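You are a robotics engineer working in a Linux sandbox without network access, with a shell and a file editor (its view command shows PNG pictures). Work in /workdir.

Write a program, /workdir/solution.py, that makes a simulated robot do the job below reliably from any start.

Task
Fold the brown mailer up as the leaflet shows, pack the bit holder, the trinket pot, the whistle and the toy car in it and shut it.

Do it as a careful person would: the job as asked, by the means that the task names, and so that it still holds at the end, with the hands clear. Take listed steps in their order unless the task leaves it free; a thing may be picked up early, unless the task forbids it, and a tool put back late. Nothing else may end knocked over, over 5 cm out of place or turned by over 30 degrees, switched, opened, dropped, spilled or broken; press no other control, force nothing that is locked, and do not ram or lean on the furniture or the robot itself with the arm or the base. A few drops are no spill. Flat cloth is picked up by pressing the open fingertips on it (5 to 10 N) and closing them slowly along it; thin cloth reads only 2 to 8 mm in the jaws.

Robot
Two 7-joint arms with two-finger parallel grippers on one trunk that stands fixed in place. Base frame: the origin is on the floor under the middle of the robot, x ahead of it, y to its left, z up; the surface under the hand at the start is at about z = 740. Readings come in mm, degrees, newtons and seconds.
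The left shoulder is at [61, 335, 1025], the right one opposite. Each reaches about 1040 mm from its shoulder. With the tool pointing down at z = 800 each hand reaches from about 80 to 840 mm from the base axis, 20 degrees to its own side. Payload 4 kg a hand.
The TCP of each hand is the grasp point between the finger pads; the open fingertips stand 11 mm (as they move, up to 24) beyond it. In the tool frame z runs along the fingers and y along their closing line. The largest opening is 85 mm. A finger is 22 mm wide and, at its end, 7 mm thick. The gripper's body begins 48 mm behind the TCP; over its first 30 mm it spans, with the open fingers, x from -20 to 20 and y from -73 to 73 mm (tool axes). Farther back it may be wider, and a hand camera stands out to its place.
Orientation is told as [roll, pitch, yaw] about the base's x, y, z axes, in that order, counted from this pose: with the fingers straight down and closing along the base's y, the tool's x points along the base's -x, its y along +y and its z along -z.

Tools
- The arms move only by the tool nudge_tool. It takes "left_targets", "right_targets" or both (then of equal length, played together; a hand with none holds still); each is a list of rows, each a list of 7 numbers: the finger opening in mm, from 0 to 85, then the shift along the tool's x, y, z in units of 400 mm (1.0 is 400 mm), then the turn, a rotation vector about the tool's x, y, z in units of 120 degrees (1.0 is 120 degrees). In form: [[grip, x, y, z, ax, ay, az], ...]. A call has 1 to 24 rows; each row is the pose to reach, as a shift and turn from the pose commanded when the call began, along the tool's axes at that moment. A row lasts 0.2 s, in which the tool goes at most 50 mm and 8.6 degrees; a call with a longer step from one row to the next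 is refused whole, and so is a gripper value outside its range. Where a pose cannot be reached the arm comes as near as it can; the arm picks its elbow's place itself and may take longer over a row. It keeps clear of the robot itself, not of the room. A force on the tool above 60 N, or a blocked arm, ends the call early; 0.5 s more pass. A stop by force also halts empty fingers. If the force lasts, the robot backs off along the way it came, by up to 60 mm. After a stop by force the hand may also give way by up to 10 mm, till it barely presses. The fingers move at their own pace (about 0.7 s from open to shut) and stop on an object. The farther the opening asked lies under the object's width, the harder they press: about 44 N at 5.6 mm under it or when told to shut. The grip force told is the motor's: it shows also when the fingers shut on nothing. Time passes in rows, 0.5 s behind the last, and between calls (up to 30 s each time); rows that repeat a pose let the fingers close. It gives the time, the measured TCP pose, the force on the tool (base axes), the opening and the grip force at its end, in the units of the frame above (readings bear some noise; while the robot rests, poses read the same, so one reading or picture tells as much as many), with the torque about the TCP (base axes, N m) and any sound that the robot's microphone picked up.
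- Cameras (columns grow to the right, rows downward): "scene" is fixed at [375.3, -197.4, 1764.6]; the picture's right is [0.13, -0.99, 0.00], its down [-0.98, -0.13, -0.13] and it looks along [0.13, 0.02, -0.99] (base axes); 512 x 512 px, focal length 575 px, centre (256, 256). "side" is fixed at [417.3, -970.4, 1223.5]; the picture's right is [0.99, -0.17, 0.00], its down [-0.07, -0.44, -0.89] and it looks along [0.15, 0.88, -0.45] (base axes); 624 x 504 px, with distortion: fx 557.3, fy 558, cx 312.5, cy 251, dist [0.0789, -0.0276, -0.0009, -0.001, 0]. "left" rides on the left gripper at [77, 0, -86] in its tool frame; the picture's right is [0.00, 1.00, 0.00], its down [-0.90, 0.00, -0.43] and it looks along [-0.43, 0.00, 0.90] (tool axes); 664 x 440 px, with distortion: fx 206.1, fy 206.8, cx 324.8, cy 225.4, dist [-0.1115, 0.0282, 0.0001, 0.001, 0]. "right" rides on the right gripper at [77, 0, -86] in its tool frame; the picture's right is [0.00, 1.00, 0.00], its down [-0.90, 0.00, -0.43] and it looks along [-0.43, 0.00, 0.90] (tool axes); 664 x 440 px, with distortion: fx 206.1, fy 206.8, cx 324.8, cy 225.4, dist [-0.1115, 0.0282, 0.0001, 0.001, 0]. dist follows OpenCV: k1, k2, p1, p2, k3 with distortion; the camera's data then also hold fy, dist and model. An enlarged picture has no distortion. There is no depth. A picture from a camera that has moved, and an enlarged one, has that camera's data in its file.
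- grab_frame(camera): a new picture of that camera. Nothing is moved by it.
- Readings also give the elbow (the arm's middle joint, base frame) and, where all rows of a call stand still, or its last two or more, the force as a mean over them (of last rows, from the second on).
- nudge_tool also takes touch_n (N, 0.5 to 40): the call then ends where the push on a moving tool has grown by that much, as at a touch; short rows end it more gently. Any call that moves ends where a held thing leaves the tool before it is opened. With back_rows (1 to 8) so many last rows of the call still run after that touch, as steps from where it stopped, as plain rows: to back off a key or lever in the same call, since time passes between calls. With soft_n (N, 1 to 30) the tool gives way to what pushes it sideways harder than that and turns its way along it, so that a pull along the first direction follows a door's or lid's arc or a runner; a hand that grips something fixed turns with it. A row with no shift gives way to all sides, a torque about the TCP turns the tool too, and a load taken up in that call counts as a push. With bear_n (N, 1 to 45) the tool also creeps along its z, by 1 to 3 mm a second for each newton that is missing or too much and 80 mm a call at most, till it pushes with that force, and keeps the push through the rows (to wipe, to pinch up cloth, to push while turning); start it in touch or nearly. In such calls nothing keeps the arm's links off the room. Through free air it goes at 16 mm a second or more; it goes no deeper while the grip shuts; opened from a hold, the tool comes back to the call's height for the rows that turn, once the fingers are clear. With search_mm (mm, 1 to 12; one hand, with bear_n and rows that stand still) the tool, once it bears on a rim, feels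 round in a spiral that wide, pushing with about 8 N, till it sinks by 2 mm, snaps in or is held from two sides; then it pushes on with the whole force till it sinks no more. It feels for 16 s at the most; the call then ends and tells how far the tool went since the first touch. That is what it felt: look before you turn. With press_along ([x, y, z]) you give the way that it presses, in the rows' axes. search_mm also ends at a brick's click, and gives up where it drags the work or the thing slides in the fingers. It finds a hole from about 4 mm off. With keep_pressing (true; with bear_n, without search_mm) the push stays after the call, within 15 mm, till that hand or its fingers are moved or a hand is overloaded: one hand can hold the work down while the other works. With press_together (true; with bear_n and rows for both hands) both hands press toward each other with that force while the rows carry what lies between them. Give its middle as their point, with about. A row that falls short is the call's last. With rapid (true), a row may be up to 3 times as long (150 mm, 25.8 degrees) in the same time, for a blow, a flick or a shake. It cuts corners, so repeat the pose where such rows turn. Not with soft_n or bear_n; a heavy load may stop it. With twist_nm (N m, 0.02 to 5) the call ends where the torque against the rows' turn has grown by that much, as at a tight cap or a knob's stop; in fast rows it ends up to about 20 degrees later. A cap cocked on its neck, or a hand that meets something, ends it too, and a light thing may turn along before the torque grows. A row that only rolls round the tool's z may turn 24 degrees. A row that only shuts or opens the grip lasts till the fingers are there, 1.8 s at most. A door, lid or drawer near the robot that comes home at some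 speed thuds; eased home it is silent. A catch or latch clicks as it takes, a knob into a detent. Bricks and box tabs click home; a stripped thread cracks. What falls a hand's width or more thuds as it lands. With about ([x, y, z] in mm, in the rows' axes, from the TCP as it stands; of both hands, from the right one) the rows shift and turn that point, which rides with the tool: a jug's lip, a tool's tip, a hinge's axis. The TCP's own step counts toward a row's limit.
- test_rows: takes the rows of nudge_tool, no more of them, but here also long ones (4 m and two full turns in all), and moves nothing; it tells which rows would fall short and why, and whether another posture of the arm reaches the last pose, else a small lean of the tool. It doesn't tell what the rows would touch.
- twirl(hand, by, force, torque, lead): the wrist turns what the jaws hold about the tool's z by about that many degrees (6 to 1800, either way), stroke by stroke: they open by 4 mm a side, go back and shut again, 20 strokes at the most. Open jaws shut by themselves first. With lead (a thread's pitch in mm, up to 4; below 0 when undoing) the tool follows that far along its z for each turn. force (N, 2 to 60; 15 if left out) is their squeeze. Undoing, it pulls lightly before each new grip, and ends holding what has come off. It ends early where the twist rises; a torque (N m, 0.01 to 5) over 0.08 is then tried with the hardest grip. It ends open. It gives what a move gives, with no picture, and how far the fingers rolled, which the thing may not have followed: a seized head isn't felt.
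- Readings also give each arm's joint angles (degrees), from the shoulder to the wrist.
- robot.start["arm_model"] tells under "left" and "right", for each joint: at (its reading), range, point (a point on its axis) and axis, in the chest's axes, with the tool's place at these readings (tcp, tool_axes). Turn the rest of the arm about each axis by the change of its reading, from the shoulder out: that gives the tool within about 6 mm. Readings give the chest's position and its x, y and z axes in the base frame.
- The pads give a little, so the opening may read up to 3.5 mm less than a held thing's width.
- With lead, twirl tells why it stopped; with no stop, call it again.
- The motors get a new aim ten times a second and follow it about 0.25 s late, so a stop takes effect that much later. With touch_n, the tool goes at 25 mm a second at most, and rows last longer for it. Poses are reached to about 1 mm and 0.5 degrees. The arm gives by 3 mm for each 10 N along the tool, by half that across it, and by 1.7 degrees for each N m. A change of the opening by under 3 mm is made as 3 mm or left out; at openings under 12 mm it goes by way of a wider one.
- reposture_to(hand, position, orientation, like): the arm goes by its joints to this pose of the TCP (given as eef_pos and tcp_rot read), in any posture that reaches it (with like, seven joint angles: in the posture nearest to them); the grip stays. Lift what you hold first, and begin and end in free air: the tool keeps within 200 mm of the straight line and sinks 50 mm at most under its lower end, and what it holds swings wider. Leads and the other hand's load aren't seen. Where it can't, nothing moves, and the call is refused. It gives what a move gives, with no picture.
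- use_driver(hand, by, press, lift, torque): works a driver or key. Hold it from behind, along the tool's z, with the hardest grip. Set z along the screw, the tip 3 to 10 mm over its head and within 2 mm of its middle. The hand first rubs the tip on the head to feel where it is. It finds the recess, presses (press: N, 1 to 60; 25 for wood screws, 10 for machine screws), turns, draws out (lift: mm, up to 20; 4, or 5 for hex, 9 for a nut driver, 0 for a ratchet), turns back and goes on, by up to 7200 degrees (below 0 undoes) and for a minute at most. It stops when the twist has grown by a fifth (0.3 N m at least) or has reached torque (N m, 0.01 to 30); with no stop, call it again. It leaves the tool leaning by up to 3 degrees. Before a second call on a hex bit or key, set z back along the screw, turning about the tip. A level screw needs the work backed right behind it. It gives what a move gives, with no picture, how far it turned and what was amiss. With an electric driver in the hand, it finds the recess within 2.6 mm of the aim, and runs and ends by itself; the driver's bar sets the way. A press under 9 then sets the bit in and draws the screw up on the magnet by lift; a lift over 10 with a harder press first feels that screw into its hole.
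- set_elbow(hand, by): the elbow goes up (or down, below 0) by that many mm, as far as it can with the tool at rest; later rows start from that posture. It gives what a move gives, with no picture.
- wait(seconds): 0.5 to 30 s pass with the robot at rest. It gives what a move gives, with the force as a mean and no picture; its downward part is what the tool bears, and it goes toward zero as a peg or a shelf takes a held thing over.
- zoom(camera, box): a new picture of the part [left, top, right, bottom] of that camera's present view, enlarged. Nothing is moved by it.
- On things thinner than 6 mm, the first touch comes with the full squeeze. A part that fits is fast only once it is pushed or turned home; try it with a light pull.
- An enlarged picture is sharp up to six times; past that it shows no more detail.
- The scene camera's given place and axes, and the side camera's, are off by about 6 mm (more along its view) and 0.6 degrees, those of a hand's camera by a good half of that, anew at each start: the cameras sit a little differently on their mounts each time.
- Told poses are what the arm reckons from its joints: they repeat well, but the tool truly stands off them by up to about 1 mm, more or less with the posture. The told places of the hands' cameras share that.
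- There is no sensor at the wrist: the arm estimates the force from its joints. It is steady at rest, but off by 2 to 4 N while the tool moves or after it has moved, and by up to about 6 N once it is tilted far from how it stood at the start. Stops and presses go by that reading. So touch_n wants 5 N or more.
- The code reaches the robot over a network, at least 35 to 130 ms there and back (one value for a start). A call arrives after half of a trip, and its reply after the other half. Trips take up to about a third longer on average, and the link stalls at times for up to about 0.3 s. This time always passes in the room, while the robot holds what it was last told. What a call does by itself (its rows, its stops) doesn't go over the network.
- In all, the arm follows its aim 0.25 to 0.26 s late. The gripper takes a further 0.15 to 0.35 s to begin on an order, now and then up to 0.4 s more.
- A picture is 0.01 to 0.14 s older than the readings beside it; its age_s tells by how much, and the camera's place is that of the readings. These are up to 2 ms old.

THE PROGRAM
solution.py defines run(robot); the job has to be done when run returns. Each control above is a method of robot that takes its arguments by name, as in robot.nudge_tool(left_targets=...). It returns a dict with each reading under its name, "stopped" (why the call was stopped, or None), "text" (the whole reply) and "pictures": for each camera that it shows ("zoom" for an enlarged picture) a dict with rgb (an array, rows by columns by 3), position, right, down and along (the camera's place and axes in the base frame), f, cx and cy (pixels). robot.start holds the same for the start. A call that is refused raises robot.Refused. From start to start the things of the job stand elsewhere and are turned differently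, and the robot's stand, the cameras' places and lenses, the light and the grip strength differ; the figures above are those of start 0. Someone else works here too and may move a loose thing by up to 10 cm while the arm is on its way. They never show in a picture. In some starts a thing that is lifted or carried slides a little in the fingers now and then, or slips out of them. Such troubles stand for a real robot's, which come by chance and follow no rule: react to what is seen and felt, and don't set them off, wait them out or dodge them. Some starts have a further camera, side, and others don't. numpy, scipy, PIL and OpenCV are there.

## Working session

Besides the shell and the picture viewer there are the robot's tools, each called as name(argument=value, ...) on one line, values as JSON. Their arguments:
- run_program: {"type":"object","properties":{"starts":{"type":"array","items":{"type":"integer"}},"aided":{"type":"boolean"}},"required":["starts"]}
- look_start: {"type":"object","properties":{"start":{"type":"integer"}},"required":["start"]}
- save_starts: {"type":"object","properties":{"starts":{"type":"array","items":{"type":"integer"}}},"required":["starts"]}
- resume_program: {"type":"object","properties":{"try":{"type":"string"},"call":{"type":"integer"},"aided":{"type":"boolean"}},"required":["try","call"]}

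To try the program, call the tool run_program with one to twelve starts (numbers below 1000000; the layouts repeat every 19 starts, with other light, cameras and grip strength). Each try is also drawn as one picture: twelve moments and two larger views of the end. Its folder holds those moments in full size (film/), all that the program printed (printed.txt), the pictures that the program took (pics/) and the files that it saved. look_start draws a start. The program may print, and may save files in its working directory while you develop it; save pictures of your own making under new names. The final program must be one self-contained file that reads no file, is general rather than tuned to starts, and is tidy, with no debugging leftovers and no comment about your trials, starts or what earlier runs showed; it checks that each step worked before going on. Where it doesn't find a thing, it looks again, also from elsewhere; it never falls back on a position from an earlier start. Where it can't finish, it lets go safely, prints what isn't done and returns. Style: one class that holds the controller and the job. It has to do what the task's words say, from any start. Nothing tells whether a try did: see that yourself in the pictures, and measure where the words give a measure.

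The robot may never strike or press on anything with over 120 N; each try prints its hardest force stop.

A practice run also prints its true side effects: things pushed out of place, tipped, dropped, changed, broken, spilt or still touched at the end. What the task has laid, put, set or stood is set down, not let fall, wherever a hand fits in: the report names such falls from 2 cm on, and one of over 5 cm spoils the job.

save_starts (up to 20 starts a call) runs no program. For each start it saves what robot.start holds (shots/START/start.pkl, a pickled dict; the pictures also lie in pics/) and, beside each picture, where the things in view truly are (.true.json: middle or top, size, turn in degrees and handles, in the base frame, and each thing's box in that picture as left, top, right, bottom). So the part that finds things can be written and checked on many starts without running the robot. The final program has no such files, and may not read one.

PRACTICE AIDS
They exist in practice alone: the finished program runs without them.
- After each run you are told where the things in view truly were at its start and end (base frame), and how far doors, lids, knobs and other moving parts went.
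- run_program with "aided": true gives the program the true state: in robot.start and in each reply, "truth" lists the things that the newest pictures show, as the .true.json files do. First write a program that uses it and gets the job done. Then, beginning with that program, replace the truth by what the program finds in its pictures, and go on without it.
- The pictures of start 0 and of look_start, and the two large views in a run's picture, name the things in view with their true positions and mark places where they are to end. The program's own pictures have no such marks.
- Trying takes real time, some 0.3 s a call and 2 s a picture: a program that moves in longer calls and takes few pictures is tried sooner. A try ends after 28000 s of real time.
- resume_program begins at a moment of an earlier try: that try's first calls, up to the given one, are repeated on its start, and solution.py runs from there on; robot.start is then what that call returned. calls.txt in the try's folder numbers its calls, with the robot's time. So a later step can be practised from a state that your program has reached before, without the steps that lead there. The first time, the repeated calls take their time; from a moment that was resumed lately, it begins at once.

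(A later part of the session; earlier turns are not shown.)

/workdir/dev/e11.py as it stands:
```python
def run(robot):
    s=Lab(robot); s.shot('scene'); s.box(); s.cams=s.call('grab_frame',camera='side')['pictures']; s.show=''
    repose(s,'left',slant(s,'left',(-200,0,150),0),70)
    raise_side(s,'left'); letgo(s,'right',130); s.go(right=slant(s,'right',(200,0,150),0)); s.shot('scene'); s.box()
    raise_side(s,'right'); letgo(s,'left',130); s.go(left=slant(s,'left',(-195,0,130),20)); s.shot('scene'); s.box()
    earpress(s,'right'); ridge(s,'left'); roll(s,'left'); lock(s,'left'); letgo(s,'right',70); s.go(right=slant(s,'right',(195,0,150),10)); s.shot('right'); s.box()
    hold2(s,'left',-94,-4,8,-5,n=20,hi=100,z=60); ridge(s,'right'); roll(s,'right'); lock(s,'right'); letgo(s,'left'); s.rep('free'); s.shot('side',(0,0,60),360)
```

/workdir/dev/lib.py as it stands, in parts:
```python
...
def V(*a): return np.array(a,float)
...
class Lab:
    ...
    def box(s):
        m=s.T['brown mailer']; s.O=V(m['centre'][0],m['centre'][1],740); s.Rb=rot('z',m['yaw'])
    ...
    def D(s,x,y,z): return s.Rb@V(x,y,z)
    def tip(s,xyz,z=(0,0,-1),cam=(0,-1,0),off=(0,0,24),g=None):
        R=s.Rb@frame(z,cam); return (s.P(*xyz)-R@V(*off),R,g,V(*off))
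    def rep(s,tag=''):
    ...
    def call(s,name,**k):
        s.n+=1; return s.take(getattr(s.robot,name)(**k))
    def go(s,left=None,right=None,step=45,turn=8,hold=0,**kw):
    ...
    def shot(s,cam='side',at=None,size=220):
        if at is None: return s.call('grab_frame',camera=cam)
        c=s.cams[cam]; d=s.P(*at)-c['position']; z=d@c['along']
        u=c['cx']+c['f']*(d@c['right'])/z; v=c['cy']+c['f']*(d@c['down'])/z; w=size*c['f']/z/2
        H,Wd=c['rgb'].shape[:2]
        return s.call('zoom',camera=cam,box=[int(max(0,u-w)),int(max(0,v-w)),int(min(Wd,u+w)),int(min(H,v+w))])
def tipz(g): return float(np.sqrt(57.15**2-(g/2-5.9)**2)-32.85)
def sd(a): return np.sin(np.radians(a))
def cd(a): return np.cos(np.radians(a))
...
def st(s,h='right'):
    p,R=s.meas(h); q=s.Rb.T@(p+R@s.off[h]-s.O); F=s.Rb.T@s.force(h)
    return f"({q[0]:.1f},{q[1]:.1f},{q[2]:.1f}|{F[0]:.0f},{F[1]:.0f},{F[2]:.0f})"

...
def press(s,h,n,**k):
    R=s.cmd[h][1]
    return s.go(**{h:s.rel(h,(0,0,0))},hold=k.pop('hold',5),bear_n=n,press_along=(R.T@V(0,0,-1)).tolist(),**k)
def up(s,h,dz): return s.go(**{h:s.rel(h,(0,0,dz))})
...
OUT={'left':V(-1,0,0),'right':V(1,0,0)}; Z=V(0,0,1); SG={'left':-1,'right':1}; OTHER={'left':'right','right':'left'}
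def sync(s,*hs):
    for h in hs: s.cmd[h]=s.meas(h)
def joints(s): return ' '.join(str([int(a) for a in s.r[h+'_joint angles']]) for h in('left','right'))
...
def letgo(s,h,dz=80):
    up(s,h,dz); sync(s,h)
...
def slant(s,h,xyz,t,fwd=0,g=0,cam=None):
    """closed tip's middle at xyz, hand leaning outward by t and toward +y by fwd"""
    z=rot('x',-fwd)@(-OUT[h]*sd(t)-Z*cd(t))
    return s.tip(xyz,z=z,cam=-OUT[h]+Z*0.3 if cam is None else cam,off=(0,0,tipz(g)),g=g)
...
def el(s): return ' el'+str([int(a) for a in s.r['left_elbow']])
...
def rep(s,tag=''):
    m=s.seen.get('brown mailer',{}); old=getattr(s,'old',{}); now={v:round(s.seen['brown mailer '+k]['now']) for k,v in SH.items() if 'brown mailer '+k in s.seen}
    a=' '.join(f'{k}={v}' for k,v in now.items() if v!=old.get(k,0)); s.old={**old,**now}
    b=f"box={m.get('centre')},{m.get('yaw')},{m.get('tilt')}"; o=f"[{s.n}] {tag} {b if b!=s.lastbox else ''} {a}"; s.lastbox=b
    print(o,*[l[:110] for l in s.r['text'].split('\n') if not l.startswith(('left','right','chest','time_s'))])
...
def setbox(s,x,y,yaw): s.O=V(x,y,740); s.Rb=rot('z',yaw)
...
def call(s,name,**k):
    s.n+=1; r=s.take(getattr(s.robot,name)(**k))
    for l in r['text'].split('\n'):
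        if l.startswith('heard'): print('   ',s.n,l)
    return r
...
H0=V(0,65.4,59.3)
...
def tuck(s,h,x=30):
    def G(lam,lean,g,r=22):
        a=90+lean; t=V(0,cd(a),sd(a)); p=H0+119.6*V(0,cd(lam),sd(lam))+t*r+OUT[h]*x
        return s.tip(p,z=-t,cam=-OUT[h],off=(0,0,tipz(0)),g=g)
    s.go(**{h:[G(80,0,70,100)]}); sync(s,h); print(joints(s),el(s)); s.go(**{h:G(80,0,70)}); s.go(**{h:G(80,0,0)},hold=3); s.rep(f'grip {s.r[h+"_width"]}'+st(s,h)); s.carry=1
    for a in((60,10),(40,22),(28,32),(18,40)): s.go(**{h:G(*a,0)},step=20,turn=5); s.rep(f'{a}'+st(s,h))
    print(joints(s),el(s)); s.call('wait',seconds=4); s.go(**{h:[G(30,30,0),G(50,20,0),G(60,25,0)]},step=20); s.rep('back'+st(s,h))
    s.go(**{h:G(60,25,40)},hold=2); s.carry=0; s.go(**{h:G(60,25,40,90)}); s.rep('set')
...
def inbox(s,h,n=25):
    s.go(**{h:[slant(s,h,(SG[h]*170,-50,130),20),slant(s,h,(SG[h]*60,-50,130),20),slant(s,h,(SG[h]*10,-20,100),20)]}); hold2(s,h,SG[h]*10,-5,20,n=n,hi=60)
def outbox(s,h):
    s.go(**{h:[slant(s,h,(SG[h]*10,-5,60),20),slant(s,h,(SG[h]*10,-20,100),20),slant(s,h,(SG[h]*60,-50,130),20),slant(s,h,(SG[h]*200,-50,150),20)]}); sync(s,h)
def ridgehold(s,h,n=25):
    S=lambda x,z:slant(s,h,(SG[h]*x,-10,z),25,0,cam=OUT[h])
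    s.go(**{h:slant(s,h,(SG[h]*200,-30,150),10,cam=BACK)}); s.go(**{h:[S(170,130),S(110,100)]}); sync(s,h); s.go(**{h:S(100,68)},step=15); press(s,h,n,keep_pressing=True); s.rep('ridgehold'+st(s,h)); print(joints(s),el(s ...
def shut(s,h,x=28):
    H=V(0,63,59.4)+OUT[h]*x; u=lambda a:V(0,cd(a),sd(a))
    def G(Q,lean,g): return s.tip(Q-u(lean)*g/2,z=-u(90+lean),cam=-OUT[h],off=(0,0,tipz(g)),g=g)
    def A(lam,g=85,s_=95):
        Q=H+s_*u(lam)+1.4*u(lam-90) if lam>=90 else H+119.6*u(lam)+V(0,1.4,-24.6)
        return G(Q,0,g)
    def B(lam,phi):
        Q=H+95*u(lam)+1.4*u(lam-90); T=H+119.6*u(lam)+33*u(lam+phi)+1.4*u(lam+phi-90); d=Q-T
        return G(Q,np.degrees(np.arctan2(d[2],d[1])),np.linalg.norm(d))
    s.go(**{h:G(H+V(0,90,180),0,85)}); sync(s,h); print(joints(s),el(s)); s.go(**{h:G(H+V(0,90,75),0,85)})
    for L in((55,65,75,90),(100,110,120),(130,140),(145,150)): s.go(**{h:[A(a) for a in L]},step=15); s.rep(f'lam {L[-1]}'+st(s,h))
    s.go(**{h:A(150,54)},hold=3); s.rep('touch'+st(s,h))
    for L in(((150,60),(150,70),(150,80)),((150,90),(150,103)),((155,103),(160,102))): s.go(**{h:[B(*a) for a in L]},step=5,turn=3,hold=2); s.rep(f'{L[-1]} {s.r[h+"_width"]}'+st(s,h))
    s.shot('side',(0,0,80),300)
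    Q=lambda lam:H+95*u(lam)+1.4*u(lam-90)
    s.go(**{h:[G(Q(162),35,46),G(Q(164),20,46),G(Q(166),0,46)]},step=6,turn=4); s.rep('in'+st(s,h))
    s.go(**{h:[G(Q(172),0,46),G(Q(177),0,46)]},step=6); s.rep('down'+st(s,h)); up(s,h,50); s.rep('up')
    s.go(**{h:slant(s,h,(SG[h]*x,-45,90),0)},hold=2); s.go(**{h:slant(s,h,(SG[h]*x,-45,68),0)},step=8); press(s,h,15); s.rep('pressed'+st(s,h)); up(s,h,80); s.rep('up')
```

```bash
cd /workdir
cat >> dev/lib.py <<'E'
def wing(s,h,lam=76,top=160):
    sg=SG[h]; u=V(0,cd(lam),sd(lam)); n=V(0,-sd(lam),cd(lam))
    def E(a,gap=0):
        fw=-np.interp(a,[50,150],[0,25]); t=np.interp(a,[50,150],[38,25]); d=OUT[h]*cd(a)+n*sd(a); m=OUT[h]*sd(a)-n*cd(a); r=np.interp(a,[90,140],[30,36])
        R=s.Rb.T@slant(s,h,H0,t,fw)[1]; sup=11*abs(m@R[:,0])+7*abs(m@R[:,1])
        return slant(s,h,H0+OUT[h]*87.5+u*np.interp(a,[0,130],[32,48])+r*d+m*(1.4+gap+sup),t,fw)
    a=E(0,20); s.go(**{h:[(a[0]+s.D(sg*80,0,40),*a[1:]),(a[0]+s.D(sg*40,0,10),*a[1:]),a]}); sync(s,h); print(joints(s),el(s))
    s.go(**{h:[E(a) for a in np.linspace(0,130,14)]}); s.rep(f'wing'+st(s,h))
    for a in range(140,top+1,10): s.go(**{h:E(a)}); s.rep(f'wing {a}'+st(s,h))
    print(joints(s),el(s)); s.call('wait',seconds=3)
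    s.go(**{h:[E(a) for a in np.linspace(top,80,8)]+[E(80,15),E(80,50)]}); s.rep('set')
E
cat > dev/e12.py <<'E'
def run(robot):
    s=Lab(robot); setbox(s,524,-172,-83); s.show=''; s.cams=s.call('grab_frame',camera='side')['pictures']
    s.go(right=slant(s,'right',(200,30,150),20)); inbox(s,'left'); wing(s,'right'); outbox(s,'left'); s.shot('scene'); s.box(); s.rep('out')
    inbox(s,'right'); s.rep('in'); wing(s,'left'); outbox(s,'right'); s.go(right=slant(s,'right',(200,-20,300),0)); s.shot('scene'); s.box()
    inbox(s,'left'); s.rep('in'); tuck(s,'right'); s.shot('side',(0,40,100),400)
    s.go(right=slant(s,'right',(100,60,280),0)); outbox(s,'left'); s.shot('scene'); s.box(); s.rep('out')
    ridgehold(s,'left'); shut(s,'right'); letgo(s,'left'); s.call('wait',seconds=10); s.rep('end'); s.shot('side',(0,0,60),300)
E
cat dev/lib.py dev/e12.py > solution.py
```

```text
(no output)
```

resume_program(try="060_start11", call=167, aided=true)

```text
start 11: the program ran to its end; ended at 489 s after 74 calls; force stops 0; side effects: none; picture: runs/065_start11/film.png
truly, at the start (base frame, mm): brown mailer middle [428.0, -128.0, 741.0], turned -88.0 degrees; bit holder middle [482.0, 169.0, 753.0], turned -90.0 degrees; brown mailer inside top [432.0, -128.0, 743.0], turned -88.0 degrees; trinket pot middle [580.0, 148.0, 753.0], turned -83.0 degrees; whistle middle [531.0, 188.0, 752.0], turned -98.0 degrees; toy car middle [641.0, 170.0, 754.0], turned -87.0 degrees; order tray middle [556.0, 170.0, 746.0], turned -93.0 degrees; brown mailer right back ear middle [522.0, -246.0, 741.0], turned to 0.0 degrees (shut 90.0, open 0.0); brown mailer right outer wall middle [433.0, -255.0, 741.0], turned to 0.0 degrees (shut 90.0, open 0.0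); brown mailer right wall top middle [435.0, -287.0, 741.0], turned to 0.0 degrees (shut 90.0, open 0.0); brown mailer back wall middle [518.0, -124.0, 741.0], turned to -0.0 degrees (shut 90.0, open 0.0); brown mailer right inner wall middle [436.0, -319.0, 741.0], turned to 0.0 degrees (shut 90.0, open 0.0); brown mailer right lid wing middle [613.0, -228.0, 741.0], turned to 0.0 degrees (shut 90.0, open 0.0); brown mailer left inner wall middle [419.0, 64.0, 741.0], turned to 0.0 degrees (shut 90.0, open 0.0); brown mailer lid middle [607.0, -120.0, 741.0], turned to -0.0 degrees (shut 90.0, open 0.0); brown mailer right front ear middle [344.0, -254.0, 741.0], turned to 0.0 degrees (shut 90.0, open 0.0)
truly, at the end (base frame, mm): brown mailer middle [532.0, -178.0, 741.0], turned -82.0 degrees; bit holder middle [482.0, 169.0, 753.0], turned -90.0 degrees; brown mailer inside top [536.0, -178.0, 743.0], turned -82.0 degrees; trinket pot middle [580.0, 148.0, 753.0], turned -83.0 degrees; whistle middle [531.0, 188.0, 752.0], turned -98.0 degrees; toy car middle [641.0, 170.0, 754.0], turned -87.0 degrees; brown mailer tuck flap middle [475.0, -186.0, 870.0], turned to 51.1 degrees (shut 90.0, open 0.0); brown mailer left lid wing middle [519.0, -92.0, 822.0], turned to 90.0 degrees (shut 90.0, open 0.0); brown mailer left wall top middle [518.0, -84.0, 800.0], turned to 82.7 degrees (shut 90.0, open 0.0); brown mailer lid middle [545.0, -176.0, 838.0], turned to 49.5 degrees (shut 90.0, open 0.0); brown mailer left outer wall middle [518.0, -81.0, 771.0], turned to 89.6 degrees (shut 90.0, open 0.0); brown mailer left inner wall middle [519.0, -88.0, 772.0], turned to 96.5 degrees (shut 90.0, open 0.0); brown mailer right lid wing middle [543.0, -265.0, 822.0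], turned to 88.8 degrees (shut 90.0, open 0.0); brown mailer front wall middle [471.0, -187.0, 770.0], turned to 91.0 degrees (shut 90.0, open 0.0); brown mailer right wall top middle [545.0, -272.0, 800.0], turned to 83.7 degrees (shut 90.0, open 0.0); brown mailer right front ear middle [511.0, -277.0, 769.0], turned to 89.6 degrees (shut 90.0, open 0.0)
truly, parts that move: brown mailer right back ear turns from 90 (shut) to 0 (open) degrees: 0 at the start, 0 to 89.5 on the way, 89.5 at the end; brown mailer right outer wall turns from 90 (shut) to 0 (open) degrees: 0 at the start, 0 to 89.6 on the way, 89.5 at the end; brown mailer right wall top turns from 90 (shut) to 0 (open) degrees: 0 at the start, 0 to 83.7 on the way, 83.7 at the end; brown mailer back wall turns from 90 (shut) to 0 (open) degrees: -0 at the start, -0 to 90.7 on the way, 89.8 at the end; brown mailer right inner wall turns from 90 (shut) to 0 (open) degrees: 0 at the start, 0 to 95.6 on the way, 95.6 at the end; brown mailer right lid wing turns from 90 (shut) to 0 (open) degrees: 0 at the start, 0 to 155.4 on the way, 88.8 at the end; brown mailer left inner wall turns from 90 (shut) to 0 (open) degrees: 0 at the start, 0 to 96.7 on the way, 96.5 at the end; brown mailer lid turns from 90 (shut) to 0 (open) degrees: -0 at the start, -68.9 to 86.7 on the way, 49.5 at the end
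113.6|2,3,2)  B=90 lid=-15 Rw=140
[10] wing 150(59.9,51.5,111.5|2,-0,1)  lid=-16 Rw=148
[11] wing 160(56.5,58.4,109.6|2,-0,4)  lid=-18 Rw=155
[48, 55, 15, 76, -42, 40, 72] [-33, 40, -39, 108, -14, 19, 113]  el[295, 73, 1261]
[13] set box=[526.0, -172.0, 741.0],-83.0,0 B=89 Rw=90 Ri=96
[15] out box=[525.0, -172.0, 741.0],-83.0,0 RBe=90 RFe=90 lid=-16 Ro=90
[19] in  
[21, 49, 6, 83, -59, 46, 107] [-12, 49, -26, 99, 0, 34, 91]  el[359, 217, 1298]
[21] wing(-73.8,44.2,114.3|-4,-0,-1)  B=90 lid=-15 Lw=131
[22] wing 140(-65.8,47.5,113.4|-4,-2,1)  lid=-17 Lw=139
[23] wing 150(-60.4,51.9,111.6|-4,-1,-1)  lid=-18 Lw=147
[24] wing 160(-56.1,58.2,110.7|-4,-3,1)  B=89 lid=-19 Lw=155
[52, 40, 19, 96, -53, 15, 88] [-12, 49, -26, 99, 0, 34, 91]  el[232, 116, 1344]
[26] set  Lw=90
[33] in box=[526.0, -172.0, 741.0],-83.0,0 
[48, 55, 15, 75, -41, 40, 71] [3, 40, -25, 52, 16, 90, 73]  el[297, 73, 1260]
[36] grip 2.9(29.6,86.4,199.7|-0,1,5) box=[527.0, -173.0, 741.0],-83.0,0 B=90 lid=-11 tuck=11
[37] (60, 10)(29.3,120.3,186.4|1,-1,4)  B=88 lid=-27 tuck=38
[38] (40, 22)(29.4,149.3,158.9|3,-2,5)  B=86 lid=-45 tuck=71 Rw=87
[39] (28, 32)(29.1,159.6,135.9|0,-1,2)  lid=-58 tuck=94
[40] (18, 40)(28.9,165.2,114.3|2,0,2)  B=87 lid=-69 tuck=112
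[48, 55, 15, 75, -41, 40, 71] [24, 36, 13, 107, 38, -3, 41]  el[297, 73, 1260]
[42] back(29.0,116.2,182.9|-2,2,3)  B=90 lid=-31 tuck=57
[44] set  F=90
[48] out box=[527.0, -172.0, 741.0],-83.0,0 lid=-32
[52] ridgehold(-98.4,-9.7,59.6|-7,-7,26)  
[58, 51, 47, 95, -76, 57, -73] [-5, 34, -23, 61, 13, 85, 81]  el[237, 51, 1285]
[58, 51, 47, 95, -76, 57, -73] [4, 44, -22, 53, 15, 84, 75]  el[237, 52, 1286]
[55] lam 90(28.4,21.2,154.7|-1,2,3)  lid=-1 tuck=64
[56] lam 120(27.7,-26.0,142.8|-1,2,3)  lid=28
[57] lam 140(28.2,-51.9,122.2|-0,2,4)  lid=47 Rw=88
[58] lam 150(28.5,-61.8,109.0|-1,-0,4)  lid=57
[59] touch(28.3,-46.3,108.3|-0,3,4) box=[526.0, -173.0, 741.0],-83.0,0 
[60] (150, 80) 45.1(28.6,-41.6,102.5|1,-1,4)  lid=59 tuck=82
[61] (150, 103) 38.7(28.7,-37.1,99.2|1,-3,4) box=[527.0, -173.0, 741.0],-83.0,0 tuck=100
[62] (160, 102) 41.6(28.3,-40.6,86.8|0,-3,11) box=[528.0, -173.0, 741.0],-82.0,0 lid=64 tuck=102
[64] in(28.1,-43.0,94.5|-1,7,18)  F=84 lid=65 tuck=95
[65] down(29.4,-43.6,78.4|0,13,23) box=[520.0, -178.0, 741.0],-88.0,0 F=86 lid=64 tuck=97
[67] up box=[514.0, -181.0, 741.0],-91.0,0 lid=53 tuck=67
[70] pressed(27.8,-44.8,64.2|1,-4,15) box=[532.0, -178.0, 741.0],-82.0,0 F=91 lid=87 tuck=46 Li=96
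[71] up  lid=50 tuck=51 Rw=89
[73] end
```

```bash
cd /workdir; cat >> dev/lib.py <<'E'
def shut(s,h,x=28,first=True):
    H=V(0,61.4,59.4)+OUT[h]*x; u=lambda a:V(0,cd(a),sd(a))
    def G(Q,lean,g): return s.tip(Q-u(lean)*g/2,z=-u(90+lean),cam=-OUT[h],off=(0,0,tipz(g)),g=g)
    Q=lambda lam:H+95*u(lam)+1.4*u(lam-90)
    def A(lam,g=85): return G(Q(lam) if lam>=90 else H+119.6*u(lam)+V(0,1.4,-20),0,g)
    def B(lam,phi):
        d=Q(lam)-(H+119.6*u(lam)+28*u(lam+phi)+1.4*u(lam+phi-90))
        return G(Q(lam),np.degrees(np.arctan2(d[2],d[1])),np.linalg.norm(d))
    if first:
        s.go(**{h:G(H+V(0,90,180),0,85)}); sync(s,h); print(joints(s),el(s)); s.go(**{h:G(H+V(0,90,80),0,85)})
        s.go(**{h:[A(a) for a in (55,65,75,90,100,110,120,130,140,150)]},step=15); s.rep(f'lam'+st(s,h))
    s.go(**{h:A(150,50)},hold=3); s.rep('touch'+st(s,h))
    for L in(((150,60),(150,70),(150,80)),((150,90),(150,103),(150,116)),((155,116),(159,115)),((163,112),)): s.go(**{h:[B(*a) for a in L]},step=5,turn=4,hold=2); s.rep(f'{L[-1]} {s.r[h+"_width"]}'+st(s,h))
    s.shot('side',(0,0,80),300); print(joints(s),el(s))
    s.go(**{h:[G(Q(164),35,38),G(Q(165),20,38),G(Q(167),0,38)]},step=6,turn=4); s.rep('in'+st(s,h))
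    s.go(**{h:[G(Q(172),0,38),G(Q(177),0,38)]},step=6); s.rep('down'+st(s,h)); s.go(**{h:G(Q(184),0,38)},step=4); s.rep('down'+st(s,h)); up(s,h,50); s.rep('up')
    s.go(**{h:slant(s,h,(SG[h]*x,-48,110),0)},hold=2); s.go(**{h:slant(s,h,(SG[h]*x,-48,66),0)},step=8); press(s,h,20); s.rep('pressed'+st(s,h)); up(s,h,80); s.rep('up')
E
cat > dev/e12.py <<'E'
def run(robot):
    s=Lab(robot); setbox(s,527,-172.5,-83); s.show=''; s.cams=s.call('grab_frame',camera='side')['pictures']
    shut(s,'right',first=False); letgo(s,'left'); s.call('wait',seconds=10); s.rep('end'); s.shot('side',(0,0,60),300)
E
cat dev/lib.py dev/e12.py > solution.py
```

```text
(no output)
```

resume_program(try="065_start11", call=225, aided=true)

```text
start 11: the program ran to its end; ended at 466 s after 7 calls; force stops 0; side effects: order box lid is still touched; order box flap is still touched; order box left side is still touched; order box left roll is still touched; picture: runs/066_start11/film.png
truly, at the start (base frame, mm): brown mailer middle [428.0, -128.0, 741.0], turned -88.0 degrees; bit holder middle [482.0, 169.0, 753.0], turned -90.0 degrees; brown mailer inside top [432.0, -128.0, 743.0], turned -88.0 degrees; trinket pot middle [580.0, 148.0, 753.0], turned -83.0 degrees; whistle middle [531.0, 188.0, 752.0], turned -98.0 degrees; toy car middle [641.0, 170.0, 754.0], turned -87.0 degrees; order tray middle [556.0, 170.0, 746.0], turned -93.0 degrees; brown mailer right back ear middle [522.0, -246.0, 741.0], turned to 0.0 degrees (shut 90.0, open 0.0); brown mailer right outer wall middle [433.0, -255.0, 741.0], turned to 0.0 degrees (shut 90.0, open 0.0); brown mailer right wall top middle [435.0, -287.0, 741.0], turned to 0.0 degrees (shut 90.0, open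 0.0); brown mailer back wall middle [518.0, -124.0, 741.0], turned to -0.0 degrees (shut 90.0, open 0.0); brown mailer right inner wall middle [436.0, -319.0, 741.0], turned to 0.0 degrees (shut 90.0, open 0.0); brown mailer right lid wing middle [613.0, -228.0, 741.0], turned to 0.0 degrees (shut 90.0, open 0.0); brown mailer left inner wall middle [419.0, 64.0, 741.0], turned to 0.0 degrees (shut 90.0, open 0.0); brown mailer lid middle [607.0, -120.0, 741.0], turned to -0.0 degrees (shut 90.0, open 0.0); brown mailer right front ear middle [344.0, -254.0, 741.0], turned to 0.0 degrees (shut 90.0, open 0.0)
truly, at the end (base frame, mm): brown mailer middle [530.0, -173.0, 741.0], turned -82.0 degrees; bit holder middle [482.0, 169.0, 753.0], turned -90.0 degrees; brown mailer inside top [534.0, -173.0, 743.0], turned -82.0 degrees; whistle middle [531.0, 188.0, 752.0], turned -98.0 degrees; toy car middle [641.0, 170.0, 754.0], turned -87.0 degrees; brown mailer left wall top middle [517.0, -80.0, 800.0], turned to 82.6 degrees (shut 90.0, open 0.0); brown mailer left lid wing middle [515.0, -88.0, 801.0], turned to 90.1 degrees (shut 90.0, open 0.0); brown mailer tuck flap middle [478.0, -181.0, 815.0], turned to 105.4 degrees (shut 90.0, open 0.0); brown mailer left outer wall middle [516.0, -76.0, 771.0], turned to 90.4 degrees (shut 90.0, open 0.0); brown mailer left inner wall middle [518.0, -83.0, 772.0], turned to 96.7 degrees (shut 90.0, open 0.0); brown mailer left front ear middle [483.0, -84.0, 769.0], turned to 90.0 degrees (shut 90.0, open 0.0); brown mailer lid middle [536.0, -173.0, 820.0], turned to 69.8 degrees (shut 90.0, open 0.0); brown mailer front wall middle [469.0, -182.0, 770.0], turned to 89.5 degrees (shut 90.0, open 0.0); brown mailer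 right lid wing middle [540.0, -261.0, 801.0], turned to 88.4 degrees (shut 90.0, open 0.0); brown mailer right wall top middle [544.0, -268.0, 800.0], turned to 83.6 degrees (shut 90.0, open 0.0); brown mailer right front ear middle [510.0, -272.0, 769.0], turned to 89.5 degrees (shut 90.0, open 0.0)
truly, parts that move: brown mailer right back ear turns from 90 (shut) to 0 (open) degrees: 0 at the start, 0 to 89.5 on the way, 89.5 at the end; brown mailer right outer wall turns from 90 (shut) to 0 (open) degrees: 0 at the start, 0 to 89.6 on the way, 89.5 at the end; brown mailer right wall top turns from 90 (shut) to 0 (open) degrees: 0 at the start, 0 to 83.6 on the way, 83.6 at the end; brown mailer back wall turns from 90 (shut) to 0 (open) degrees: -0 at the start, -0 to 90.7 on the way, 89.8 at the end; brown mailer right inner wall turns from 90 (shut) to 0 (open) degrees: 0 at the start, 0 to 95.6 on the way, 95.6 at the end; brown mailer right lid wing turns from 90 (shut) to 0 (open) degrees: 0 at the start, 0 to 155.4 on the way, 88.4 at the end; brown mailer left inner wall turns from 90 (shut) to 0 (open) degrees: 0 at the start, 0 to 96.7 on the way, 96.7 at the end; brown mailer lid turns from 90 (shut) to 0 (open) degrees: -0 at the start, -68.9 to 69.8 on the way, 69.8 at the end
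[2] touch(27.8,-44.7,107.6|1,3,2) box=[526.0, -173.0, 741.0],-83.0,0 F=90 LBe=90 LFe=90 lid=57 tuck=64 Lw=90 Rw=88 Lo=90 Lt=83 Li=97
[3] (150, 80) 42.2(28.1,-41.3,103.8|-2,-1,4)  lid=59 tuck=80
[5] (150, 116) 30.7(28.3,-33.1,98.7|2,-3,5) box=[529.0, -173.0, 741.0],-82.0,0 lid=61 tuck=109
[6] (159, 115) 31.7(28.4,-37.3,84.2|-1,-1,3) box=[530.0, -173.0, 741.0],-82.0,0 lid=69 tuck=106
SHORT 7 ['right hand out of reach, approached as far as the arm can: row 1 (row 1: joint 4 at its end (1 is at the shoulder); short by 3.0 mm and 1.0 degrees)']
```

```bash
cd /workdir; ls; ls dev; wc dev/*.py
```

```text
dev
pics
runs
shots
solution.py
start0
e1.py
e10.py
e11.py
e12.py
e2.py
e3.py
e4.py
e5.py
e6.py
e7.py
e8.py
e9.py
fake.py
fk.py
lib.py
mont.py
rect.py
top.py
   17    37   947 dev/e1.py
    8    27   663 dev/e10.py
    7    33   741 dev/e11.py
    3    11   244 dev/e12.py
   26    62  1325 dev/e2.py
   22    76  1268 dev/e3.py
   24    66  1287 dev/e4.py
   19    49  1003 dev/e5.py
   14    33   886 dev/e6.py
   16    50  1051 dev/e7.py
   14    47  1325 dev/e8.py
    6    21   467 dev/e9.py
   46   164  2650 dev/fake.py
   27    73  1585 dev/fk.py
  555  2014 40739 dev/lib.py
   13    59   884 dev/mont.py
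   20    72  1420 dev/rect.py
   16    41   953 dev/top.py
  853  2935 59438 total
```

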